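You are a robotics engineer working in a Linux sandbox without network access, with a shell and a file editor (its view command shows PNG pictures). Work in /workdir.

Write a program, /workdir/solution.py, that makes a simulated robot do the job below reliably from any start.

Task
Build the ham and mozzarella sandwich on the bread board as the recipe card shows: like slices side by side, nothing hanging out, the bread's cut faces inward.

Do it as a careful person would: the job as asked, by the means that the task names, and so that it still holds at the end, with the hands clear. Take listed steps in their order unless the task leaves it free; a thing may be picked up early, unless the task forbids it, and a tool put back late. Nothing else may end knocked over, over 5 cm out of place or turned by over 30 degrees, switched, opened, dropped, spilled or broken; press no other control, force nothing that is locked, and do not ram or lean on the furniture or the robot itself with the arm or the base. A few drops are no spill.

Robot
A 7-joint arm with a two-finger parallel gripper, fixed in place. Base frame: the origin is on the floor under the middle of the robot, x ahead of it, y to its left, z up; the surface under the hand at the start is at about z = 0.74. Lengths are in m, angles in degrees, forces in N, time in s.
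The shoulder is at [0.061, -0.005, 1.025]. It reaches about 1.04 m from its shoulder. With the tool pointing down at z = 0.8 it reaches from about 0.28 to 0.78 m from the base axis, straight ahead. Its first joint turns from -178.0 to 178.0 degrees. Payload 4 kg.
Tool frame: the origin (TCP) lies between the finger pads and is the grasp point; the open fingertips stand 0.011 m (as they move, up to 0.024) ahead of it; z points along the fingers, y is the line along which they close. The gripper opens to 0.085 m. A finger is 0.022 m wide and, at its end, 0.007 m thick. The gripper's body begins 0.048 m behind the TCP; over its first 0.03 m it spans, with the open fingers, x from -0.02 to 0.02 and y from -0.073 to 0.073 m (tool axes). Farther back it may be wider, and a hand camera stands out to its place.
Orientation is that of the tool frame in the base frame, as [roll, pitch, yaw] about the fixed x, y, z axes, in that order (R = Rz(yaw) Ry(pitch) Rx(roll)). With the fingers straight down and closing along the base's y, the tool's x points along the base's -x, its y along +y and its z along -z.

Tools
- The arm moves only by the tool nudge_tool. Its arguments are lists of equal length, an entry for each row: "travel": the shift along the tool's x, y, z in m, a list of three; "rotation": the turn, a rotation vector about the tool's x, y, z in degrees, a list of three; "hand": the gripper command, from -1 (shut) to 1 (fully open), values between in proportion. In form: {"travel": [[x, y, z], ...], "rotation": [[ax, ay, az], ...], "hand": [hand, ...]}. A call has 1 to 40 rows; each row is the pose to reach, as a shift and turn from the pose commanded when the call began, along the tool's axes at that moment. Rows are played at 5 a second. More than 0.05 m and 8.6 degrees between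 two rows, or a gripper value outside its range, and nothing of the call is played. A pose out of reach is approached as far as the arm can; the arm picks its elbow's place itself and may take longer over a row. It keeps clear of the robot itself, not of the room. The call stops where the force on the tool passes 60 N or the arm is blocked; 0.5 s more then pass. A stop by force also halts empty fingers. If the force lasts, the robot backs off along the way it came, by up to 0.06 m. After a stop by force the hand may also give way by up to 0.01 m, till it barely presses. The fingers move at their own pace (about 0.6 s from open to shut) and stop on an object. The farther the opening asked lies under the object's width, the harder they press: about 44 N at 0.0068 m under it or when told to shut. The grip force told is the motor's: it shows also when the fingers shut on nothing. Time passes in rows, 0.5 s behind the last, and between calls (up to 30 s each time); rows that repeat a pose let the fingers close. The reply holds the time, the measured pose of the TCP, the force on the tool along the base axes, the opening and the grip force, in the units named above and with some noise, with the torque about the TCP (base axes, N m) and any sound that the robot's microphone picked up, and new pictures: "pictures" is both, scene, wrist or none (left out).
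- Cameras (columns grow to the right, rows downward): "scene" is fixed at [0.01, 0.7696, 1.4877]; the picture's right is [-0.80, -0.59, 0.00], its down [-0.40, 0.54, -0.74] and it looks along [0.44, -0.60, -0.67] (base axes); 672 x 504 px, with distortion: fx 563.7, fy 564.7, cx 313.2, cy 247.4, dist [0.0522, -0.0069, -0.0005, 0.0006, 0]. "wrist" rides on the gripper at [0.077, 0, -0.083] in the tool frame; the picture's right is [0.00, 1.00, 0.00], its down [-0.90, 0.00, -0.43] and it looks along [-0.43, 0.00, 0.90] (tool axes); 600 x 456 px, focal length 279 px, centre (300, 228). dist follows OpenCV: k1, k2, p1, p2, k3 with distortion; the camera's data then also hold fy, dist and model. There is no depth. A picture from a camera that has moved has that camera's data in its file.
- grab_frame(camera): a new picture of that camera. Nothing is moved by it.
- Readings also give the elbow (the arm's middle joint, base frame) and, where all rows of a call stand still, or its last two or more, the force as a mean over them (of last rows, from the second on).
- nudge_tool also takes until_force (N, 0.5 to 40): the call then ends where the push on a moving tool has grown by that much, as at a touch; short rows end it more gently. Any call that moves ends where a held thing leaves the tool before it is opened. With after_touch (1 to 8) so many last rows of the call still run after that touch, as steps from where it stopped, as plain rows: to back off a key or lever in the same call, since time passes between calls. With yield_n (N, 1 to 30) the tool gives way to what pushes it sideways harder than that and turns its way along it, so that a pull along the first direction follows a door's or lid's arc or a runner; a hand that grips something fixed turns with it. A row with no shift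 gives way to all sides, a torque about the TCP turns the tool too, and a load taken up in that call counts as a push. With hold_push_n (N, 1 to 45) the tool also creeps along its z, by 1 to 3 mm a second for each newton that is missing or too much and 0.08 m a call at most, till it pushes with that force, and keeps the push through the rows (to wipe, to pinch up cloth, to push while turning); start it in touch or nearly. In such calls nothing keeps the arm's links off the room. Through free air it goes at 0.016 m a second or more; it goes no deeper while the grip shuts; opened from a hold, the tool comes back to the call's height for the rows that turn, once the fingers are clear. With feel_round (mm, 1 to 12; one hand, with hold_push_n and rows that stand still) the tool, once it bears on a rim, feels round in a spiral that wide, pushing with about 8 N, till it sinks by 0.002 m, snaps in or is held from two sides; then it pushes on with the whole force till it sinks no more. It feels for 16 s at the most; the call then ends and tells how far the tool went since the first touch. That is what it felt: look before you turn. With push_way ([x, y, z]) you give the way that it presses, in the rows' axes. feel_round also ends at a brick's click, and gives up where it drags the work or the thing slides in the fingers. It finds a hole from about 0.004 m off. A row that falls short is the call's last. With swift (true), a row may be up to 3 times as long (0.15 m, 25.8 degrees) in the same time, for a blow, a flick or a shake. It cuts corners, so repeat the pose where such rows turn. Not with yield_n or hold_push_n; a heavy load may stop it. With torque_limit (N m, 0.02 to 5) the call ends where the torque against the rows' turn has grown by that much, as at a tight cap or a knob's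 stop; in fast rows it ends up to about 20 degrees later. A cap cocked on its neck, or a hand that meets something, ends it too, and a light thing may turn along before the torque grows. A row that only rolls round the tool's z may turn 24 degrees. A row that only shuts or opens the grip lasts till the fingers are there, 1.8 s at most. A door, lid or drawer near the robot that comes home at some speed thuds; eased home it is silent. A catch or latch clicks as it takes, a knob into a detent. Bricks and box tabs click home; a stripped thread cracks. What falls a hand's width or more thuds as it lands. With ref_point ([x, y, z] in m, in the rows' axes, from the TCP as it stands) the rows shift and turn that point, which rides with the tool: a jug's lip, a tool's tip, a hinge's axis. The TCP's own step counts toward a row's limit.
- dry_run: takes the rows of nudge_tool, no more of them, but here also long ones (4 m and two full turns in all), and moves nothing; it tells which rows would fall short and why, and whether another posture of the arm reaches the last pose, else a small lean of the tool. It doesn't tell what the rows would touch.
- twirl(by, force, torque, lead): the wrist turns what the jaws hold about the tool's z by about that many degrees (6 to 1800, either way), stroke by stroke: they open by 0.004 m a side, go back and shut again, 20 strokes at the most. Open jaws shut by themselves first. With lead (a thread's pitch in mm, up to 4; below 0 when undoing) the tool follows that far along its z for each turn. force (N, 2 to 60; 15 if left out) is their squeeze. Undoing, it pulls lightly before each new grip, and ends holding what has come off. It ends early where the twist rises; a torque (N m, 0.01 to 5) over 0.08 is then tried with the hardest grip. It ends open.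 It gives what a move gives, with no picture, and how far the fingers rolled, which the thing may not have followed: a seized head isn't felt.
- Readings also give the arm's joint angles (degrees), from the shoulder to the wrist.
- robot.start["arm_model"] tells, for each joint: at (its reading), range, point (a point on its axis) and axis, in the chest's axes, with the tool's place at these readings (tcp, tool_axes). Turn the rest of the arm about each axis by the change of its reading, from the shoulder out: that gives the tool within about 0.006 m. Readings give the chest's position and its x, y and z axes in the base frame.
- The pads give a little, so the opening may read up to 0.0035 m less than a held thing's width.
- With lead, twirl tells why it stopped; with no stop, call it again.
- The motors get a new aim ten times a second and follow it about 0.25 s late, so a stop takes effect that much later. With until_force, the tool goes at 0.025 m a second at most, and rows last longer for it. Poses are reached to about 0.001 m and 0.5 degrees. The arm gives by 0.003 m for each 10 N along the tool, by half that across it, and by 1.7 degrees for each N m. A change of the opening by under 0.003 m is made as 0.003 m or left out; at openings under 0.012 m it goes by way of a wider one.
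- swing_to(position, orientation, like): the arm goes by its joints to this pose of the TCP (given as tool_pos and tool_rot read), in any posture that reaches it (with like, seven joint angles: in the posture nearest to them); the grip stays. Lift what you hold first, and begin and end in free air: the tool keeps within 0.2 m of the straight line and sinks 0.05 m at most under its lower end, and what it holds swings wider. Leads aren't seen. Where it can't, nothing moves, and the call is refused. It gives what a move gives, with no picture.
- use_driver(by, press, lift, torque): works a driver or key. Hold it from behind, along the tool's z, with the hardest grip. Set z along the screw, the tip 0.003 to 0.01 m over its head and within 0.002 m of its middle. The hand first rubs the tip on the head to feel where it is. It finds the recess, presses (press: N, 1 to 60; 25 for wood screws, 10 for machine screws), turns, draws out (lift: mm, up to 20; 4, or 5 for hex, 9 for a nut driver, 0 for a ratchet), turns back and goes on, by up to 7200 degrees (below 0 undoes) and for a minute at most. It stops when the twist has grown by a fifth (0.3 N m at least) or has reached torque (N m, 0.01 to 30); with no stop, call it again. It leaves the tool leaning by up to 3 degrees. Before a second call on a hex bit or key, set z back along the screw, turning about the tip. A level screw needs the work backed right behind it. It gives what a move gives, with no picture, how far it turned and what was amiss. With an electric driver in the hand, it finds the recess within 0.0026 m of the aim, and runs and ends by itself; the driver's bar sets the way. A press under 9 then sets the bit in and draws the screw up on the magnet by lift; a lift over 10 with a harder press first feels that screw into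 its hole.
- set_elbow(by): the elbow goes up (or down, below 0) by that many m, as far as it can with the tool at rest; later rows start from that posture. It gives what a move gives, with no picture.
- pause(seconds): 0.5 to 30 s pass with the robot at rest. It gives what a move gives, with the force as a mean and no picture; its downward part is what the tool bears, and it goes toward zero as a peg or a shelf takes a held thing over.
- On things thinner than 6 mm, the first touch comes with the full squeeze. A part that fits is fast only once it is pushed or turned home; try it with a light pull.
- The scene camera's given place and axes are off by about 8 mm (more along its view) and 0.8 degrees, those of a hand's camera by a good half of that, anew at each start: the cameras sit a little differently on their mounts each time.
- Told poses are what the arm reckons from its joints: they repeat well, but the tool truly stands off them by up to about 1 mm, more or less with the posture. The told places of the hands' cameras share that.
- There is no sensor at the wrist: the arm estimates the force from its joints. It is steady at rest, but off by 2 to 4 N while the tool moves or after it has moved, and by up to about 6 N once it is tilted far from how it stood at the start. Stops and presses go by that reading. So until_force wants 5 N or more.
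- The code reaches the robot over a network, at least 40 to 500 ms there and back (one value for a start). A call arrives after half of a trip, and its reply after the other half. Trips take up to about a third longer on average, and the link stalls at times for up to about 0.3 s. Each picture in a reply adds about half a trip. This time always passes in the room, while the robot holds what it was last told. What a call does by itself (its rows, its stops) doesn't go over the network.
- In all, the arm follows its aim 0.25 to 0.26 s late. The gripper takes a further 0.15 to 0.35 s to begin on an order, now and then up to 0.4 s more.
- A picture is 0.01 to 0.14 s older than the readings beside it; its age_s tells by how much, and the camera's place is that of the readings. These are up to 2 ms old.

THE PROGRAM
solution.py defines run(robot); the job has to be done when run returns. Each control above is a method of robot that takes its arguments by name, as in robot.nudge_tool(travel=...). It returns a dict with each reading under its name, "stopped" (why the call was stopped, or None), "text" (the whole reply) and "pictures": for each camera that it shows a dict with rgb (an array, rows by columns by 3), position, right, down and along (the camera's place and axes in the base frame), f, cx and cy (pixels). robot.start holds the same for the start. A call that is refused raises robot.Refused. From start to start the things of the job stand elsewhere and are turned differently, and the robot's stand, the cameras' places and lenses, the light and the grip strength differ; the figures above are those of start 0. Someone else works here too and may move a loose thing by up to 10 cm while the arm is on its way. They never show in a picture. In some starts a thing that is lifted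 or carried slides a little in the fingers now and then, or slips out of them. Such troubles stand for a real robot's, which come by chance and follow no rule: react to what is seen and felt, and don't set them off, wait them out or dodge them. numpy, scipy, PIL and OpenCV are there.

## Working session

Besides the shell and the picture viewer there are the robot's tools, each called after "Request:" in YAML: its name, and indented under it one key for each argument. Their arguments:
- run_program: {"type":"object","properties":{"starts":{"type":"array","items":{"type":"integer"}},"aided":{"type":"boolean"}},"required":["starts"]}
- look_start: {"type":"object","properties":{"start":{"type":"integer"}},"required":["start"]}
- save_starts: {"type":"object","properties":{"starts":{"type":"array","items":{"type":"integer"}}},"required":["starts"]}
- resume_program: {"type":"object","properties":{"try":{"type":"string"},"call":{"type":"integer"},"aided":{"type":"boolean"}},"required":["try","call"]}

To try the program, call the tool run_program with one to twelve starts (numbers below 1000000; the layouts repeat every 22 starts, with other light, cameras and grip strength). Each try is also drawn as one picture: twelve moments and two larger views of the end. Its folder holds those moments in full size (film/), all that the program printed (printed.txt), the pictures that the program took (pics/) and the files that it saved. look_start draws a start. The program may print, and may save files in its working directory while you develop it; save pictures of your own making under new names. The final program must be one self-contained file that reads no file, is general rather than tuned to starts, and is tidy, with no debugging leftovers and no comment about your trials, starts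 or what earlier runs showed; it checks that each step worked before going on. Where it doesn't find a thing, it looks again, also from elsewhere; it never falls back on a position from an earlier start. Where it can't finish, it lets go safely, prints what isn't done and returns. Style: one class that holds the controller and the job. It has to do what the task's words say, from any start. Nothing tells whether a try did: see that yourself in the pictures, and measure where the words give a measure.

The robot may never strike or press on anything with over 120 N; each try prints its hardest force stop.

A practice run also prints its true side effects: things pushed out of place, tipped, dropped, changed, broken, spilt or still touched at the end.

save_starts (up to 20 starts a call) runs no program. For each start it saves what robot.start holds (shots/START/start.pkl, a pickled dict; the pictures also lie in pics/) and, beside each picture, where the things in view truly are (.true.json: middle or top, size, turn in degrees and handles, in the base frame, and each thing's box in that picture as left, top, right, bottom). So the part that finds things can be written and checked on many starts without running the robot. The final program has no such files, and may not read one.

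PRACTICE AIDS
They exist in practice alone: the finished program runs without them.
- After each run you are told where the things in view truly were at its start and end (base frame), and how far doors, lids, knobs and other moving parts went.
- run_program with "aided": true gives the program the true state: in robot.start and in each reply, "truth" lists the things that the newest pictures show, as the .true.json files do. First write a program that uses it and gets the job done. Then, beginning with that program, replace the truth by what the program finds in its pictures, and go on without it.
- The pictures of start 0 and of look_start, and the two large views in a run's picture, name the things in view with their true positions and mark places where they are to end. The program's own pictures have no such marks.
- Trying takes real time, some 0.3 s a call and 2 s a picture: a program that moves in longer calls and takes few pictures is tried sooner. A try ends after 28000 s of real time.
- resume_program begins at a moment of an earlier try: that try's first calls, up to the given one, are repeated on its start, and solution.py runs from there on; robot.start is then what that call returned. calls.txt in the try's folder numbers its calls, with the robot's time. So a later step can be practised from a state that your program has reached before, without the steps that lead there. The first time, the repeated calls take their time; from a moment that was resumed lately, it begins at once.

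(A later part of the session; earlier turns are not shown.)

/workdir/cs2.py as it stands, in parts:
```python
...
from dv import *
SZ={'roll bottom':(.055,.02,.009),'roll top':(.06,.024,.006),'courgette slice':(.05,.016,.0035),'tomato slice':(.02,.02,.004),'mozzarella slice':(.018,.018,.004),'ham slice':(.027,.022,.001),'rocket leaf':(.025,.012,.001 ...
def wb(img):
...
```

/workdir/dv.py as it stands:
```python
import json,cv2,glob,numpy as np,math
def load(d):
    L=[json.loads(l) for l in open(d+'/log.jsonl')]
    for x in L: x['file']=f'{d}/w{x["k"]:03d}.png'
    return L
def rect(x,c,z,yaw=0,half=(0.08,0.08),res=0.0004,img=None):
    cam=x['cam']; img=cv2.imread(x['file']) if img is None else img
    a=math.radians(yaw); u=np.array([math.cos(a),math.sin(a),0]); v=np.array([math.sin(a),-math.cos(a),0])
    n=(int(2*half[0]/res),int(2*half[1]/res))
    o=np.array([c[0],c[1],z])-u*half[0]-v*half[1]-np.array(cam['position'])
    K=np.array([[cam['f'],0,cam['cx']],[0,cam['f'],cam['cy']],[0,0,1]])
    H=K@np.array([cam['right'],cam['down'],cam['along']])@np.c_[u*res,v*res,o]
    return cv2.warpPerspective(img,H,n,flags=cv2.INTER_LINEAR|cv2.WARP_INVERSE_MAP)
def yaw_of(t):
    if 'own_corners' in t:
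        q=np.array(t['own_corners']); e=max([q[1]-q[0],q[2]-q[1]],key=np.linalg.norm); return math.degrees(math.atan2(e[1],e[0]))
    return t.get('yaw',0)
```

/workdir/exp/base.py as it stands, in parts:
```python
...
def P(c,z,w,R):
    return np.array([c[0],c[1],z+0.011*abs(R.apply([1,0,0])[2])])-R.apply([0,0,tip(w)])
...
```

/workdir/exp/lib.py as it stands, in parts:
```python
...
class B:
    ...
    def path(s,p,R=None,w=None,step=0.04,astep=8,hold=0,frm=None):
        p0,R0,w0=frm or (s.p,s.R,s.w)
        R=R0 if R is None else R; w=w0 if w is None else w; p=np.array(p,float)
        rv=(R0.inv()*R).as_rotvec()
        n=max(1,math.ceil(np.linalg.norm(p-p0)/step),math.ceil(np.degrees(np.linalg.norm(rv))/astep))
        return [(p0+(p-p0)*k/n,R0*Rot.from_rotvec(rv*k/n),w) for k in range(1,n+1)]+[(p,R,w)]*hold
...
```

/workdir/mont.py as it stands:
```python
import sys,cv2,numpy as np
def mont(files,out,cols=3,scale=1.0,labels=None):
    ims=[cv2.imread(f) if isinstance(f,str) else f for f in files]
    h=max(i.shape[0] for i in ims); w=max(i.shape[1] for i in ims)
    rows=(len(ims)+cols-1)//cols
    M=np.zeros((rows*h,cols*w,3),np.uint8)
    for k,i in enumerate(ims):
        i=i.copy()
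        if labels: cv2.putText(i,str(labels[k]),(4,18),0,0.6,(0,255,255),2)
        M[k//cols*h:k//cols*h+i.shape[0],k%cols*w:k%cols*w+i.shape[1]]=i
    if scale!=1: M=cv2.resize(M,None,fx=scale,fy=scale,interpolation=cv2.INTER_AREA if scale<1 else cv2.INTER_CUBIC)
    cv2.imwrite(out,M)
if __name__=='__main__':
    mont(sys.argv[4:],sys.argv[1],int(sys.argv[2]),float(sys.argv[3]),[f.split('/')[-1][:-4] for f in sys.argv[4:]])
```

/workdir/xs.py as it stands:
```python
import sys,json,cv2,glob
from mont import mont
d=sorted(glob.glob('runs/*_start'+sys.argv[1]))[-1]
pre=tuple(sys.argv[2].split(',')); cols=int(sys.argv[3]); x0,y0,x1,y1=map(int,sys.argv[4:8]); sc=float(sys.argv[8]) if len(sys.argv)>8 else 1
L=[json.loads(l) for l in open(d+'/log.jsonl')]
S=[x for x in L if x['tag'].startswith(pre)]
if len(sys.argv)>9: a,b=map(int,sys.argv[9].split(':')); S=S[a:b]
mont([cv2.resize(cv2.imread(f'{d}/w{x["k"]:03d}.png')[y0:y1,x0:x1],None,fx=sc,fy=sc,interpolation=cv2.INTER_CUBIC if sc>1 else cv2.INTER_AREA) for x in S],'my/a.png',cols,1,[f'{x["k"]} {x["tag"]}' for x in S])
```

View /workdir/my/a.png

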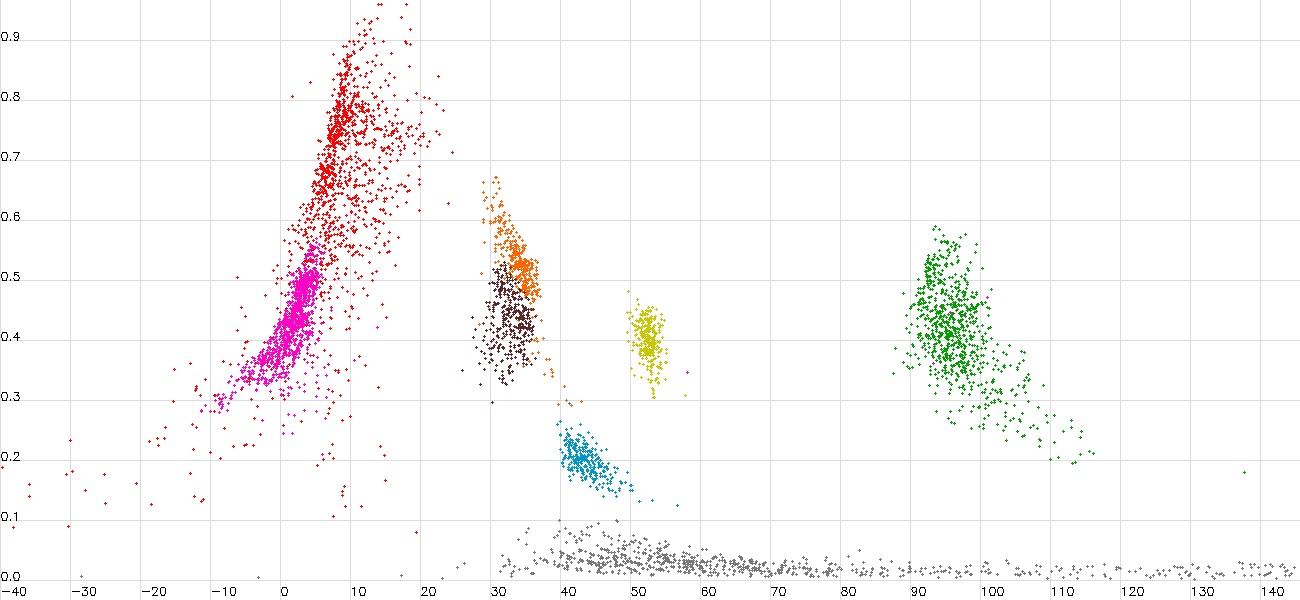

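```bash
mkdir -p /workdir/src && cd /workdir && cat > src/see.py <<'E'
import math
from collections import namedtuple

import cv2
import numpy as np
from scipy.optimize import least_squares
from scipy.spatial.transform import Rotation

Look = namedtuple('Look', 'length width power slices hue saturation value contrast rough')
Picture = namedtuple('Picture', 'rgb hsv free position axes focal centre')
Sighting = namedtuple('Sighting', 'xy yaw base scale fit seen')

LOOKS = {
 'bread board': Look(0.280, 0.180, 24, ((0, 1), (0.016, 1)), (22, 42), (0.25, 0.62), 0.3, (1, 0, -1), 0.003),
 'roll bottom': Look(0.138, 0.055, 3.0, ((0.018, 1),), (35, 62), (0.09, 0.32), 0.35, (-0.4, 0, 1), 0.0015),
 'courgette slice': Look(0.125, 0.0435, 3.0, ((0.007, 1),), (45, 68), (0.26, 0.65), 0.3, (0.6, 0.4, 0), 0.0015),
 'tomato slice': Look(0.050, 0.050, 2, ((0, 1), (0.008, 1)), (-35, 23), (0.15, 1), 0.25, (1, -1, 0), 0.0015),
 'mozzarella slice': Look(0.051, 0.051, 2, ((0.001, 1), (0.008, 1)), (-60, 300), (0, 0.12), 0.55, (0.2, 0.2, 0.5), 0.003),
 'ham slice': Look(0.071, 0.060, 6, ((0.0015, 1),), (-25, 14), (0.15, 0.66), 0.3, (0.7, -1.2, 0.5), 0.003),
 'rocket leaf': Look(0.067, 0.036, 2.1, ((0.0015, 1),), (76, 140), (0.15, 0.8), 0.2, (-0.6, 1.1, -0.5), 0.003),
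 'roll top': Look(0.144, 0.060, 3.0, ((0.002, 1), (0.008, 0.95), (0.014, 0.83), (0.02, 0.6)), (20, 43), (0.3, 0.85), 0.2, (1, 0, -1), 0.002),
}

class Eye:
    def __init__(self):
        self.white = None
        self.mount = np.zeros(6)

    @staticmethod
    def heading(yaw):
        return np.array([math.cos(math.radians(yaw)), math.sin(math.radians(yaw))])

    @staticmethod
    def tip(opening):
        return math.sqrt(0.0575 ** 2 - (opening / 2 - 0.0057) ** 2) - 0.0335

    @classmethod
    def lay(cls, points, xy, yaw):
        c, s = cls.heading(yaw)
        return points @ np.array([[c, s], [-s, c]]) + xy

    def develop(self, frame, tcp, rotation, opening):
        rgb = frame['rgb'].astype(np.float32) / 255
        if self.white is None:
            low, high = rgb.min(2), rgb.max(2)
            steel = rgb[(low > 0.35) & (high < 0.96) & (high < 1.3 * low)]
            self.white = np.median(steel / steel[:, 1:2], 0)
        rgb = rgb / self.white
        hsv = cv2.cvtColor(cv2.GaussianBlur(rgb, (0, 0), 1.0), cv2.COLOR_RGB2HSV)
        hsv[..., 0] = (hsv[..., 0] + 60) % 360 - 60
        picture = Picture(cv2.GaussianBlur(rgb, (0, 0), 0.6), hsv, np.ones(rgb.shape[:2], np.float32),
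                          np.array(frame['position']), np.array([frame['right'], frame['down'], frame['along']]),
                          frame['f'], np.array([frame['cx'], frame['cy']]))
        pad, tip = opening / 2, self.tip(opening)
        parts = [[(0.012, side * (pad - 0.0005), tip + 0.001), (0.012, side * (pad + 0.009), tip + 0.001),
                  (0.014, side * (pad + 0.016), tip - 0.012), (0.014, side * (pad - 0.0005), tip - 0.04),
                  (0.016, side * (pad + 0.02), tip - 0.04)] for side in (-1, 1)]
        parts += [[(0.02, side * (pad + 0.022), tip - 0.036), (0.02, side * pad, tip - 0.038),
                   (0.02, side * 0.075, -0.055), (0.02, side * 0.005, -0.055)] for side in (-1, 1)]
        parts += [[(0.04, side * 0.04, -0.06) for side in (-1, 1)]]
        for part in parts:
            corners = np.vstack([part, np.array(part) * [-1, 1, 1]])
            pixels = self.project(picture, tcp + rotation.apply(corners))
            cv2.fillConvexPoly(picture.free, cv2.convexHull(np.int32(pixels)), 0)
        return picture

    def camera(self, picture, mount=None):
        mount = self.mount if mount is None else mount
        return picture.position + mount[:3] @ picture.axes, Rotation.from_rotvec(mount[3:]).as_matrix() @ picture.axes

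    def project(self, picture, points, mount=None):
        position, axes = self.camera(picture, mount)
        local = (points - position) @ axes.T
        return local[..., :2] / np.maximum(local[..., 2:], 1e-3) * picture.focal + picture.centre

    def sample(self, picture, layer, points):
        return cv2.remap(layer, np.float32(np.clip(self.project(picture, points), -9, 9999)), None, cv2.INTER_LINEAR)

    @staticmethod
    def outline(look, count=72):
        angle = np.linspace(0, 2 * math.pi, 721)
        rays = np.c_[np.cos(angle), np.sin(angle)]
        half = np.array([look.length, look.width]) / 2
        dense = rays / (np.abs(rays / half) ** look.power).sum(1, keepdims=True) ** (1 / look.power)
        arc = np.r_[0, np.cumsum(np.linalg.norm(np.diff(dense, axis=0), axis=1))]
        points = dense[np.searchsorted(arc, np.linspace(0, arc[-1], count, endpoint=False))]
        normals = np.sign(points) * np.abs(points / half) ** (look.power - 1) / half
        return points, normals / np.linalg.norm(normals, axis=1, keepdims=True)

    @staticmethod
    def coloured(picture, look):
        low, high = (look.hue[0], look.saturation[0], look.value), (look.hue[1], look.saturation[1], 9)
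        return np.float32(cv2.inRange(picture.hsv, low, high) > 0) * picture.free

    def trace(self, picture, look, xy, yaw, base, span=0.006, dev=False):
        eye = self.camera(picture)[0]
        shape, outward = self.outline(look)
        heights, sizes = np.array(look.slices).T
        scale, xy = 1.0, np.array(xy, float)
        for reach in (span, span, 0.6 * span, look.rough + 0.001):
            normals = self.lay(outward, 0, yaw)
            rings = np.array([self.lay(shape * size * scale, xy, yaw) for size in sizes])
            spread = ((rings - eye[:2]) * normals).sum(2) / (eye[2] - base - heights)[:, None]
            rim = spread.argmax(0)
            points = rings[rim, np.arange(len(shape))]
            steps = np.linspace(-1, 1, 41) * (reach + 0.001)
            probes = np.dstack([points[:, None] + normals[:, None] * steps[:, None],
                                np.repeat(base + heights[rim, None], len(steps), 1)])
            shift = np.dstack([normals[:, None] * 0.0007, np.zeros((len(shape), 1))])
            inner, outer = (self.sample(picture, picture.rgb, probes + side * shift) for side in (-1, 1))
            free = np.minimum(*(self.sample(picture, picture.free, probes + side * shift) for side in (-1, 1))) > 0.99
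            change = (inner - outer) / (inner.max(2, keepdims=True) + 0.15)
            edge = free * (np.maximum(change @ look.contrast, 0) + 0.15 * np.linalg.norm(change, axis=2))
            best = (edge * (1 - 0.6 * (steps / steps[-1]) ** 2)).argmax(1)
            strength = edge[np.arange(len(shape)), best]
            near = edge * (np.abs(steps - steps[best, None]) < 0.0013)
            near = np.maximum(near - 0.6 * strength[:, None], 0) + 1e-9 * (steps == steps[best, None])
            offset = (near * steps).sum(1) / near.sum(1)
            seen = free[:, 14:27].all(1)
            clear = seen * np.clip(strength / 0.08, 0, 1)
            arm = points - xy
            lever = np.c_[normals, arm[:, 0] * normals[:, 1] - arm[:, 1] * normals[:, 0], (arm * normals).sum(1)]
            stay = np.diag([1e-3, 1e-3, 1e-4 if look.length > look.width else 1, 1e-4])
            step, weight = np.zeros(4), clear
            for _ in range(6):
                step = np.linalg.solve(lever.T * weight @ lever + stay, lever.T * weight @ offset)
                miss = offset - lever @ step
                weight = clear / (1 + (miss / (0.5 * look.rough)) ** 2)
            xy, yaw, scale = xy + step[:2], yaw + math.degrees(step[2]), scale * (1 + step[3])
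        fit = (clear * (np.abs(miss) < look.rough)).sum() / max(seen.sum(), 1)
        if dev: return Sighting(xy, yaw, base, scale, fit, seen.mean()), offset - lever[:, :3] @ step[:3], clear, shape*scale/(1+step[3]), outward, np.c_[points+normals*offset[:,None],base+heights[rim]]
        return Sighting(xy, yaw, base, scale, fit, seen.mean())

    def search(self, picture, look, centre, radius, base):
        cell = look.width / 22 + 0.0005
        margin = int((look.length / 2 + 0.008) / cell) + 1
        count = int(radius / cell) + margin
        x, y = np.meshgrid(*(c + np.arange(-count, count + 1) * cell for c in centre[:2]))
        grid = np.dstack([x, y, np.full_like(x, base + look.slices[len(look.slices) // 2][0])])
        colour, free = self.sample(picture, self.coloured(picture, look), grid), self.sample(picture, picture.free, grid)
        yaws = range(0, 180, 10 if look.length > look.width else 180)
        shape, outward = self.outline(look)
        scores = []
        for yaw in yaws:
            body, ring = np.zeros((2, 2 * margin + 1, 2 * margin + 1), np.float32)
            for canvas, points in ((body, shape), (ring, shape + outward * 0.007)):
                cv2.fillConvexPoly(canvas, np.int32(np.round(self.lay(points, 0, yaw) / cell + margin)), 1)
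            ring -= body
            inside, around, seen, ring_seen = (cv2.matchTemplate(layer, mask / mask.sum(), cv2.TM_CCORR)
                                               for layer in (colour, free) for mask in (body, ring))
            scores.append(inside / np.maximum(seen, 0.7) - 0.7 * around / np.maximum(ring_seen, 0.3))
        score, turn = np.max(scores, 0), np.argmax(scores, 0)
        found = []
        for _ in range(6):
            row, column = np.unravel_index(score.argmax(), score.shape)
            if score[row, column] < 0.35:
                break
            sighting = self.trace(picture, look, grid[row + margin, column + margin, :2], yaws[turn[row, column]],
                                  base, 0.003 + 1.5 * cell)
            found.append((sighting, score[row, column]))
            cv2.circle(score, (int(column), int(row)), int(0.7 * look.width / cell), 0, -1)
        return found
E
cat > t1.py <<'E'
import sys,time; sys.path.insert(0,'src')
from see import *
from dv import *
def pic(E,x):
    fr=dict(x['cam']); fr['rgb']=cv2.imread(x['file'])[:,:,::-1]
    return E.develop(fr,np.array(x['tool'][0]),Rotation.from_euler('xyz',x['tool'][1],degrees=True),x['tool'][2])
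def base_of(t):
    if 'foot_top_z' in t: return t['foot_top_z'][0]
    return t['centre'][2]-(0.005 if t['name'][0]=='m' else 0.001)
if __name__=='__main__':
  for d in ['runs/013_start11','runs/013_start16']:
    L=load(d); E=Eye()
    for x in L[1:4]:
        p=pic(E,x); t0=time.time()
        for nm,lk in LOOKS.items():
            for s,sc in E.search(p,lk,x['tool'][0],0.35,0.74 if nm=='bread board' else 0.744):
                T=[t for t in x['truth'] if t['name']==nm]; e=min([np.linalg.norm(s.xy-t['centre'][:2]) for t in T]+[9])
                print(x['k'],'%-17s'%nm,np.round(s.xy,3),'yaw %4.0f scale %.2f fit %.2f seen %.2f score %.2f'%(s.yaw,s.scale,s.fit,s.seen,sc),'OK %.1f'%(e*1000) if e<0.02 else '')
        print('t',time.time()-t0)
E
python t1.py
```

```text
1 bread board       [0.652 0.263] yaw   96 scale 0.98 fit 1.00 seen 1.00 score 0.85 OK 7.6
1 bread board       [0.642 0.361] yaw   96 scale 0.99 fit 0.66 seen 0.62 score 0.53 
1 bread board       [0.664 0.148] yaw   96 scale 0.98 fit 0.48 seen 0.88 score 0.40 
1 tomato slice      [0.579 0.004] yaw    0 scale 0.94 fit 1.00 seen 1.00 score 0.91 OK 9.3
1 tomato slice      [ 0.537 -0.093] yaw   -0 scale 0.93 fit 1.00 seen 1.00 score 0.89 OK 12.2
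1 tomato slice      [ 0.716 -0.052] yaw   -0 scale 1.33 fit 0.75 seen 0.64 score 0.61 
1 tomato slice      [ 0.696 -0.02 ] yaw   -0 scale 0.92 fit 0.15 seen 0.83 score 0.42 
1 mozzarella slice  [ 0.646 -0.025] yaw   -0 scale 0.93 fit 1.00 seen 1.00 score 0.87 OK 8.0
1 mozzarella slice  [0.627 0.091] yaw   -0 scale 1.01 fit 0.45 seen 1.00 score 0.55 
1 mozzarella slice  [0.464 0.227] yaw   -0 scale 1.12 fit 0.36 seen 1.00 score 0.54 
1 mozzarella slice  [0.462 0.158] yaw   -0 scale 1.05 fit 0.29 seen 1.00 score 0.53 
1 mozzarella slice  [ 0.485 -0.035] yaw    0 scale 1.14 fit 0.25 seen 1.00 score 0.49 
1 mozzarella slice  [0.7   0.061] yaw   -0 scale 1.05 fit 0.39 seen 0.72 score 0.48 
1 ham slice         [ 0.715 -0.053] yaw   67 scale 1.00 fit 0.97 seen 0.64 score 0.92 OK 10.5
1 ham slice         [0.579 0.001] yaw   90 scale 0.71 fit 0.91 seen 1.00 score 0.40 
1 roll top          [0.706 0.331] yaw   95 scale 1.08 fit 0.37 seen 1.00 score 0.56 
1 roll top          [0.588 0.319] yaw   96 scale 1.07 fit 0.38 seen 1.00 score 0.55 
1 roll top          [0.658 0.371] yaw    6 scale 1.08 fit 0.37 seen 1.00 score 0.55 
1 roll top          [0.675 0.156] yaw    6 scale 1.14 fit 0.36 seen 1.00 score 0.55 
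1 roll top          [0.63  0.368] yaw    6 scale 1.09 fit 0.36 seen 1.00 score 0.55 
1 roll top          [0.604 0.196] yaw   96 scale 1.14 fit 0.39 seen 1.00 score 0.55 
t 0.6843316555023193
2 bread board       [0.652 0.263] yaw   96 scale 0.99 fit 0.97 seen 0.44 score 0.59 OK 8.0
2 roll bottom       [0.517 0.562] yaw   97 scale 1.02 fit 0.85 seen 1.00 score 0.89 OK 6.3
2 roll bottom       [0.516 0.604] yaw   88 scale 1.08 fit 0.39 seen 1.00 score 0.53 
2 roll bottom       [0.255 0.582] yaw   37 scale 0.91 fit 0.20 seen 1.00 score 0.51 
2 roll bottom       [0.518 0.552] yaw   97 scale 1.07 fit 0.47 seen 1.00 score 0.50 OK 7.3
2 roll bottom       [0.288 0.549] yaw  167 scale 1.07 fit 0.32 seen 1.00 score 0.50 
2 roll bottom       [0.209 0.6  ] yaw  111 scale 1.03 fit 0.13 seen 1.00 score 0.46 
2 courgette slice   [0.686 0.584] yaw   96 scale 1.02 fit 0.82 seen 1.00 score 0.86 OK 8.0
2 courgette slice   [0.686 0.581] yaw   96 scale 1.05 fit 0.82 seen 1.00 score 0.56 OK 5.4
2 courgette slice   [0.685 0.589] yaw   96 scale 1.06 fit 0.78 seen 1.00 score 0.55 OK 12.0
2 mozzarella slice  [0.666 0.431] yaw   -0 scale 1.09 fit 0.44 seen 1.00 score 0.57 
2 mozzarella slice  [0.463 0.249] yaw    0 scale 1.15 fit 0.25 seen 1.00 score 0.56 
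2 mozzarella slice  [0.455 0.484] yaw    0 scale 0.87 fit 0.46 seen 1.00 score 0.53 
2 mozzarella slice  [0.698 0.435] yaw    0 scale 1.09 fit 0.45 seen 1.00 score 0.53 
2 mozzarella slice  [0.805 0.551] yaw    0 scale 0.99 fit 0.30 seen 1.00 score 0.53 
2 mozzarella slice  [0.457 0.454] yaw   -0 scale 0.93 fit 0.45 seen 1.00 score 0.51 
2 roll top          [0.602 0.575] yaw   96 scale 1.02 fit 1.00 seen 1.00 score 0.88 OK 9.1
2 roll top          [0.64  0.365] yaw    5 scale 1.23 fit 0.50 seen 0.76 score 0.62 
2 roll top          [0.589 0.319] yaw   96 scale 1.08 fit 0.38 seen 1.00 score 0.55 
2 roll top          [0.656 0.371] yaw    6 scale 1.10 fit 0.43 seen 0.75 score 0.55 
2 roll top          [0.594 0.269] yaw   96 scale 1.10 fit 0.33 seen 0.88 score 0.52 
2 roll top          [0.6   0.598] yaw   93 scale 1.03 fit 0.44 seen 1.00 score 0.50 
t 0.6499207019805908
3 tomato slice      [0.579 0.001] yaw    0 scale 0.99 fit 1.00 seen 1.00 score 0.93 OK 6.2
3 tomato slice      [ 0.538 -0.098] yaw    0 scale 0.98 fit 1.00 seen 1.00 score 0.76 OK 7.9
3 tomato slice      [ 0.671 -0.16 ] yaw    0 scale 1.23 fit 0.50 seen 1.00 score 0.57 
3 tomato slice      [ 0.718 -0.052] yaw    0 scale 1.24 fit 0.45 seen 1.00 score 0.57 
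3 tomato slice      [ 0.713 -0.063] yaw    0 scale 1.23 fit 0.49 seen 1.00 score 0.47 
3 tomato slice      [ 0.676 -0.15 ] yaw   -0 scale 1.25 fit 0.45 seen 1.00 score 0.45 
3 mozzarella slice  [ 0.647 -0.028] yaw   -0 scale 1.00 fit 1.00 seen 1.00 score 0.89 OK 6.5
3 mozzarella slice  [ 0.605 -0.127] yaw    0 scale 0.99 fit 1.00 seen 1.00 score 0.84 OK 7.1
3 mozzarella slice  [ 0.463 -0.104] yaw    0 scale 1.08 fit 0.49 seen 1.00 score 0.54 
3 mozzarella slice  [0.686 0.059] yaw   -0 scale 0.96 fit 0.45 seen 0.61 score 0.52 
3 mozzarella slice  [ 0.502 -0.357] yaw    0 scale 1.18 fit 0.31 seen 1.00 score 0.52 
3 mozzarella slice  [0.53  0.062] yaw    0 scale 1.11 fit 0.44 seen 0.57 score 0.50 
3 ham slice         [ 0.717 -0.058] yaw   67 scale 1.01 fit 1.00 seen 1.00 score 0.92 OK 6.7
3 ham slice         [ 0.675 -0.156] yaw   67 scale 1.01 fit 0.98 seen 1.00 score 0.88 OK 8.3
3 ham slice         [ 0.533 -0.09 ] yaw  107 scale 0.85 fit 0.48 seen 1.00 score 0.38 
3 rocket leaf       [ 0.781 -0.085] yaw   66 scale 1.01 fit 1.00 seen 1.00 score 0.92 OK 7.5
3 rocket leaf       [ 0.739 -0.183] yaw   66 scale 1.00 fit 0.96 seen 1.00 score 0.87 OK 8.0
3 rocket leaf       [ 0.785 -0.071] yaw   89 scale 0.98 fit 0.45 seen 1.00 score 0.40 
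3 rocket leaf       [ 0.74  -0.182] yaw   68 scale 0.97 fit 0.88 seen 1.00 score 0.40 OK 9.4
3 rocket leaf       [ 0.781 -0.086] yaw   67 scale 0.99 fit 0.94 seen 1.00 score 0.39 OK 6.6
3 rocket leaf       [ 0.737 -0.185] yaw   70 scale 0.95 fit 0.76 seen 1.00 score 0.37 OK 5.9
t 0.6022610664367676
1 bread board       [0.663 0.143] yaw  170 scale 1.01 fit 0.98 seen 0.88 score 0.95 OK 2.6
1 bread board       [0.56  0.161] yaw  171 scale 1.00 fit 0.44 seen 1.00 score 0.41 
1 bread board       [0.801 0.074] yaw   88 scale 1.04 fit 0.34 seen 0.78 score 0.38 
1 courgette slice   [0.699 0.432] yaw   79 scale 1.10 fit 1.00 seen 0.40 score 0.61 OK 13.1
1 courgette slice   [0.703 0.436] yaw   75 scale 1.16 fit 0.79 seen 0.38 score 0.44 OK 17.2
1 courgette slice   [0.68  0.371] yaw   65 scale 1.08 fit 0.35 seen 0.82 score 0.42 
1 courgette slice   [0.655 0.425] yaw  132 scale 1.19 fit 0.44 seen 0.46 score 0.38 
1 tomato slice      [ 0.719 -0.107] yaw    0 scale 1.33 fit 0.70 seen 0.83 score 0.57 
1 tomato slice      [ 0.569 -0.12 ] yaw    0 scale 0.97 fit 1.00 seen 1.00 score 0.38 OK 8.6
1 mozzarella slice  [0.443 0.394] yaw    0 scale 0.76 fit 0.50 seen 1.00 score 0.59 
1 mozzarella slice  [0.492 0.171] yaw   -0 scale 1.33 fit 0.33 seen 1.00 score 0.57 
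1 mozzarella slice  [0.452 0.177] yaw   -0 scale 1.11 fit 0.32 seen 1.00 score 0.56 
1 mozzarella slice  [0.624 0.278] yaw   -0 scale 1.37 fit 0.43 seen 1.00 score 0.55 
1 mozzarella slice  [0.453 0.258] yaw   -0 scale 1.13 fit 0.30 seen 1.00 score 0.54 
1 mozzarella slice  [ 0.502 -0.096] yaw   -0 scale 1.00 fit 0.31 seen 1.00 score 0.52 
1 ham slice         [ 0.723 -0.104] yaw   -1 scale 0.94 fit 0.65 seen 0.74 score 0.65 OK 2.7
1 roll top          [0.765 0.116] yaw   79 scale 1.42 fit 0.45 seen 0.75 score 0.58 
1 roll top          [0.555 0.148] yaw   80 scale 1.18 fit 0.35 seen 1.00 score 0.57 
1 roll top          [0.617 0.209] yaw  170 scale 1.19 fit 0.34 seen 1.00 score 0.57 
1 roll top          [0.736 0.189] yaw  170 scale 1.19 fit 0.35 seen 1.00 score 0.56 
1 roll top          [0.56  0.165] yaw   80 scale 1.22 fit 0.36 seen 1.00 score 0.56 
1 roll top          [0.602 0.095] yaw  171 scale 1.24 fit 0.33 seen 1.00 score 0.56 
t 0.638552188873291
2 roll bottom       [0.53  0.454] yaw   78 scale 1.01 fit 0.75 seen 1.00 score 0.92 OK 4.0
2 roll bottom       [0.288 0.54 ] yaw  150 scale 1.21 fit 0.39 seen 1.00 score 0.62 
2 roll bottom       [0.256 0.56 ] yaw  161 scale 0.99 fit 0.22 seen 1.00 score 0.58 
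2 roll bottom       [0.652 0.646] yaw   97 scale 1.12 fit 0.10 seen 1.00 score 0.55 
2 roll bottom       [0.197 0.544] yaw  116 scale 1.06 fit 0.15 seen 1.00 score 0.54 
2 roll bottom       [0.53  0.451] yaw   78 scale 1.04 fit 0.82 seen 1.00 score 0.52 OK 5.9
2 courgette slice   [0.699 0.413] yaw   78 scale 1.10 fit 1.00 seen 0.64 score 0.92 OK 6.4
2 courgette slice   [0.699 0.413] yaw   78 scale 1.10 fit 1.00 seen 0.62 score 0.65 OK 6.5
2 courgette slice   [0.699 0.412] yaw   78 scale 1.10 fit 1.00 seen 0.61 score 0.43 OK 7.3
2 mozzarella slice  [0.255 0.539] yaw    0 scale 1.37 fit 0.31 seen 1.00 score 0.59 
2 mozzarella slice  [0.451 0.606] yaw    0 scale 1.13 fit 0.21 seen 1.00 score 0.56 
2 mozzarella slice  [0.703 0.574] yaw    0 scale 0.99 fit 0.51 seen 1.00 score 0.55 
2 mozzarella slice  [0.449 0.433] yaw    0 scale 1.01 fit 0.45 seen 1.00 score 0.54 
2 mozzarella slice  [0.218 0.521] yaw   -0 scale 1.78 fit 0.36 seen 1.00 score 0.53 
2 mozzarella slice  [0.513 0.607] yaw   -0 scale 0.91 fit 0.32 seen 1.00 score 0.53 
2 roll top          [0.616 0.436] yaw   79 scale 1.04 fit 1.00 seen 1.00 score 0.93 OK 1.6
2 roll top          [0.606 0.211] yaw  -11 scale 0.99 fit 0.83 seen 0.40 score 0.61 
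2 roll top          [0.612 0.413] yaw   83 scale 1.05 fit 0.44 seen 1.00 score 0.48 
2 roll top          [0.62  0.481] yaw   88 scale 1.12 fit 0.37 seen 1.00 score 0.46 
2 roll top          [0.558 0.215] yaw   -8 scale 1.11 fit 0.42 seen 0.54 score 0.39 
t 0.6441118717193604
3 tomato slice      [ 0.567 -0.111] yaw   -0 scale 1.00 fit 1.00 seen 1.00 score 0.91 OK 4.3
3 tomato slice      [ 0.572 -0.222] yaw   -0 scale 0.98 fit 1.00 seen 1.00 score 0.91 OK 3.3
3 tomato slice      [ 0.718 -0.096] yaw    0 scale 1.26 fit 0.41 seen 1.00 score 0.58 
3 tomato slice      [ 0.723 -0.209] yaw   -0 scale 1.29 fit 0.40 seen 1.00 score 0.57 
3 tomato slice      [ 0.719 -0.107] yaw    0 scale 1.30 fit 0.35 seen 1.00 score 0.52 
3 tomato slice      [ 0.724 -0.217] yaw    0 scale 1.24 fit 0.47 seen 1.00 score 0.51 
3 mozzarella slice  [ 0.647 -0.219] yaw    0 scale 0.99 fit 1.00 seen 1.00 score 0.92 OK 1.8
3 mozzarella slice  [ 0.642 -0.108] yaw   -0 scale 1.00 fit 1.00 seen 1.00 score 0.90 OK 1.4
3 mozzarella slice  [ 0.505 -0.03 ] yaw    0 scale 1.14 fit 0.33 seen 1.00 score 0.51 
3 mozzarella slice  [ 0.497 -0.105] yaw    0 scale 1.07 fit 0.23 seen 1.00 score 0.49 
3 mozzarella slice  [ 0.814 -0.327] yaw   -0 scale 1.81 fit 0.40 seen 0.44 score 0.48 
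3 mozzarella slice  [ 0.45 -0.06] yaw   -0 scale 1.04 fit 0.25 seen 1.00 score 0.48 
3 ham slice         [ 0.725 -0.214] yaw   93 scale 1.03 fit 0.91 seen 1.00 score 0.93 OK 0.3
3 ham slice         [ 0.72  -0.104] yaw   93 scale 1.04 fit 0.99 seen 1.00 score 0.92 OK 2.6
3 ham slice         [ 0.567 -0.112] yaw   88 scale 0.69 fit 0.78 seen 1.00 score 0.43 
3 rocket leaf       [ 0.792 -0.1  ] yaw   93 scale 1.04 fit 1.00 seen 1.00 score 0.92 OK 3.0
3 rocket leaf       [ 0.796 -0.21 ] yaw   93 scale 1.04 fit 0.99 seen 1.00 score 0.92 OK 1.8
3 rocket leaf       [ 0.792 -0.1  ] yaw   93 scale 1.04 fit 1.00 seen 1.00 score 0.41 OK 3.1
3 rocket leaf       [ 0.796 -0.21 ] yaw   93 scale 1.04 fit 0.99 seen 1.00 score 0.40 OK 1.9
3 rocket leaf       [ 0.792 -0.1  ] yaw   93 scale 1.04 fit 1.00 seen 1.00 score 0.39 OK 3.0
3 rocket leaf       [ 0.796 -0.21 ] yaw   93 scale 1.04 fit 0.99 seen 1.00 score 0.38 OK 1.9
3 roll top          [0.722 0.058] yaw    5 scale 1.04 fit 0.17 seen 0.54 score 0.47 
3 roll top          [0.75  0.079] yaw  -10 scale 1.21 fit 0.63 seen 0.47 score 0.36 
t 0.6487550735473633
```

```bash
cd /workdir && cat >> src/see.py <<'E'

    def calibrate(self, pictures, marks, base):
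        for _ in range(3):
            seen = []
            for picture in pictures:
                for index, (look, xy) in enumerate(marks):
                    for s, _ in self.search(picture, look, xy, 0.02, base)[:1]:
                        if s.fit > 0.8 and s.seen > 0.95 and abs(s.scale - 1) < 0.13:
                            height = base + np.mean([z for z, _ in look.slices])
                            seen.append((picture, index, height, self.project(picture, np.r_[s.xy, height])))
            def misses(x):
                spots = x[6:].reshape(-1, 2)
                return np.concatenate([self.project(p, np.r_[spots[i], z], x[:6]) - pixel for p, i, z, pixel in seen]
                                      + [x[:6] / [0.02, 0.02, 0.02, 0.03, 0.03, 0.03]])
            start = np.r_[self.mount, np.ravel([xy for _, xy in marks])]
            result = least_squares(misses, start, loss='soft_l1', f_scale=0.4, x_scale=0.001)
            self.mount = result.x[:6]
            print(len(seen), np.round(self.mount[:3]*1000,1), np.round(np.degrees(self.mount[3:]),2), 'rms %.2f'%np.sqrt(np.mean(result.fun**2)))
E
cat > t2.py <<'E'
from t1 import *
from mont import mont
prof={}
ims=[]
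for d in ['runs/013_start11','runs/013_start16']:
    L=load(d); E=Eye(); P=[pic(E,x) for x in L[1:7]]
    marks=[(LOOKS[t['name']],np.array(t['centre'][:2])+0.004) for t in L[3]['truth'] if t['name'][:4] in('toma','mozz','ham ','rock')]
    E.calibrate(P[2:],marks,0.744); np.save(d+'/mount.npy',E.mount)
    for x in L[7:]:
        tag,_,nm=x['tag'].partition(' ')
        if tag=='board': nm='bread board'
        if tag not in('find','placed','board','grip','hover'): continue
        if tag in('grip','hover') and nm[:3] in('ham','roc'): continue
        T=[t for t in x['truth'] if t['name']==nm]; t=min(T,key=lambda t:np.linalg.norm(np.array(t['centre'])-x['tool'][0])) if tag!='placed' else max(T,key=lambda t:t['centre'][2])
        p=pic(E,x); b=base_of(t); s,off,clear,shape,outw,pts=E.trace(p,LOOKS[nm],np.array(t['centre'][:2])+[0.002,-0.002],yaw_of(t)+2,b,dev=True)
        u=E.heading(x['tool'][1][2]+0); e=(s.xy-t['centre'][:2])*1000
        prof.setdefault((nm,tag),[]).append((e@u,e@[-u[1],u[0]],(s.yaw-yaw_of(t)+90)%180-90 if nm[0] not in 'tm' else 0,s.scale,s.fit,s.seen))
        if tag in('find','board'):
            r=np.hypot(*shape.T)*0+off; a=[np.average(((shape*outw).sum(1)+r)[m],weights=clear[m]+1e-6)*2000 for m in (np.abs(outw[:,0])>0.97,np.abs(outw[:,1])>0.995,np.abs(np.abs(outw[:,0])-0.7)<0.2)]
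            a[2]-=np.mean((shape*outw).sum(1)[np.abs(np.abs(outw[:,0])-0.7)<0.2])*2000/s.scale
            prof.setdefault((nm,'size'),[]).append(a)
for k,v in sorted(prof.items()): v=np.array(v); print('%-17s %-6s'%k,len(v),'mean',np.round(v.mean(0),2),'sd',np.round(v.std(0),2)[:4],'min',np.round(v.min(0),2)[4:])
E
python t2.py
```

```text
31 [-3.   2.9 -0.5] [0.49 0.2  0.02] rms 0.12
31 [-3.   2.8 -0.5] [0.5  0.19 0.03] rms 0.12
31 [-3.   2.9 -0.5] [0.5  0.19 0.03] rms 0.12
32 [ 3.4 -1.4  8.9] [-0.02  0.05 -0.61] rms 0.19
32 [ 3.4 -1.4  8.9] [-0.02  0.05 -0.61] rms 0.19
32 [ 3.4 -1.4  8.9] [-0.03  0.05 -0.61] rms 0.19
bread board       board  2 mean [ 0.88  1.24 -0.12  0.99  1.    0.86] sd [0.09 0.61 0.01 0.  ] min [1.   0.75]
bread board       size   2 mean [276.84 178.21   0.44] sd [0.46 0.2  0.39] min []
courgette slice   find   4 mean [ 0.49  0.81 -0.14  1.01  0.87  1.  ] sd [0.07 0.53 0.21 0.  ] min [0.86 1.  ]
courgette slice   grip   4 mean [ 0.4   0.81 -0.03  1.    0.96  0.87] sd [0.44 0.27 0.29 0.  ] min [0.92 0.81]
courgette slice   hover  2 mean [-1.61 -0.92  0.62  1.    0.5   0.39] sd [0.58 0.86 1.38 0.  ] min [0. 0.]
courgette slice   placed 2 mean [-1.09 -1.08  0.88  1.    0.42  0.5 ] sd [1.1  0.71 1.12 0.  ] min [0. 0.]
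courgette slice   size   4 mean [122.19  46.33  -1.4 ] sd [0.07 0.03 0.06] min []
ham slice         find   7 mean [-0.73 -0.04 -0.39  1.02  1.    1.  ] sd [0.56 0.6  0.45 0.  ] min [1. 1.]
ham slice         placed 4 mean [ 0.05  0.46 -1.08  0.98  0.94  1.  ] sd [0.37 1.17 0.97 0.02] min [0.88 1.  ]
ham slice         size   7 mean [72.88 62.73  1.78] sd [0.13 0.09 0.23] min []
mozzarella slice  find   4 mean [-0.02 -0.11  0.    1.01  1.    1.  ] sd [0.39 0.35 0.   0.  ] min [1. 1.]
mozzarella slice  grip   4 mean [-0.56 -0.04  0.    1.01  1.    0.66] sd [0.5  0.38 0.   0.  ] min [1.   0.64]
mozzarella slice  hover  4 mean [-0.1   0.03  0.    1.03  0.99  0.67] sd [1.19 0.68 0.   0.04] min [0.98 0.65]
mozzarella slice  placed 4 mean [ 0.98 -0.31  0.    1.02  0.99  1.  ] sd [0.18 0.73 0.   0.  ] min [0.99 1.  ]
mozzarella slice  size   4 mean [51.16 52.03  0.71] sd [0.1  0.07 0.12] min []
rocket leaf       find   7 mean [-0.49  0.25 -0.33  1.02  1.    1.  ] sd [0.74 0.39 0.2  0.  ] min [1. 1.]
rocket leaf       placed 4 mean [-0.14  0.55  0.    0.98  0.99  1.  ] sd [0.77 0.9  0.46 0.01] min [0.97 1.  ]
rocket leaf       size   7 mean [68.21 36.76  0.72] sd [0.16 0.19 0.19] min []
roll bottom       find   3 mean [-0.39  0.41 -0.29  0.99  1.    1.  ] sd [0.34 0.34 0.08 0.  ] min [1. 1.]
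roll bottom       grip   3 mean [-0.12  0.74 -0.16  0.95  0.86  0.72] sd [1.83 0.27 0.05 0.01] min [0.82 0.61]
roll bottom       hover  2 mean [0.54 0.51 0.07 0.95 0.91 0.67] sd [1.41 0.66 0.65 0.01] min [0.84 0.58]
roll bottom       placed 2 mean [-0.19  0.27  0.11  0.99  1.    1.  ] sd [0.12 0.79 0.21 0.  ] min [1. 1.]
roll bottom       size   3 mean [135.77  57.26  -2.23] sd [0.22 0.16 0.16] min []
roll top          find   4 mean [-0.88  0.63 -0.12  1.02  0.99  1.  ] sd [0.93 0.44 0.18 0.  ] min [0.97 1.  ]
roll top          grip   4 mean [1.48 0.36 0.61 0.95 0.92 0.58] sd [4.86 0.29 0.57 0.02] min [0.72 0.54]
roll top          hover  2 mean [2.54 1.85 1.03 1.02 0.79 0.58] sd [2.28 1.36 0.71 0.05] min [0.65 0.43]
roll top          placed 2 mean [ 1.2   1.29 -0.03  1.02  0.92  0.65] sd [1.15 1.35 0.52 0.01] min [0.91 0.31]
roll top          size   4 mean [147.32  62.5    1.37] sd [0.79 0.27 0.44] min []
tomato slice      find   5 mean [-0.32  0.02  0.    0.98  1.    1.  ] sd [0.47 0.61 0.   0.  ] min [1. 1.]
tomato slice      grip   5 mean [-0.6  -0.27  0.    0.94  1.    0.71] sd [0.37 0.54 0.   0.01] min [1.   0.67]
tomato slice      hover  4 mean [-0.02  0.38  0.    0.92  1.    0.68] sd [0.4  0.67 0.   0.01] min [1.   0.67]
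tomato slice      placed 4 mean [0.43 0.26 0.   0.98 1.   1.  ] sd [0.77 0.8  0.   0.  ] min [1. 1.]
tomato slice      size   5 mean [48.89 49.37 -0.93] sd [0.21 0.41 0.23] min []
```

```bash
cd /workdir
cat > t3.py <<'E'
from t1 import *
from mont import mont
ims=[]
for d,ks in [('runs/013_start11',(8,27,79,70)),('runs/013_start16',(21,14,85,50))]:
    L=load(d); E=Eye(); pic(E,L[1]); E.mount=np.load(d+'/mount.npy')
    for k in ks:
        p=pic(E,L[k]); sm=cv2.GaussianBlur(p.rgb,(0,0),0.8)
        g=np.sqrt((cv2.Sobel(sm,-1,1,0)**2+cv2.Sobel(sm,-1,0,1)**2).sum(2))/8/(sm.max(2)+0.15)
        e=np.clip((g-0.02)/0.04,0,1)
        im=(np.clip(p.rgb[:,:,::-1],0,1)*170).astype(np.uint8); im[...,1]=np.maximum(im[...,1],e*255); im[...,2]=np.where(p.free>0,im[...,2],np.maximum(im[...,2],110))
        ims.append(im)
mont(ims,'my/a.png',4,0.62)
E
python t3.py
```

```text
(no output)
```

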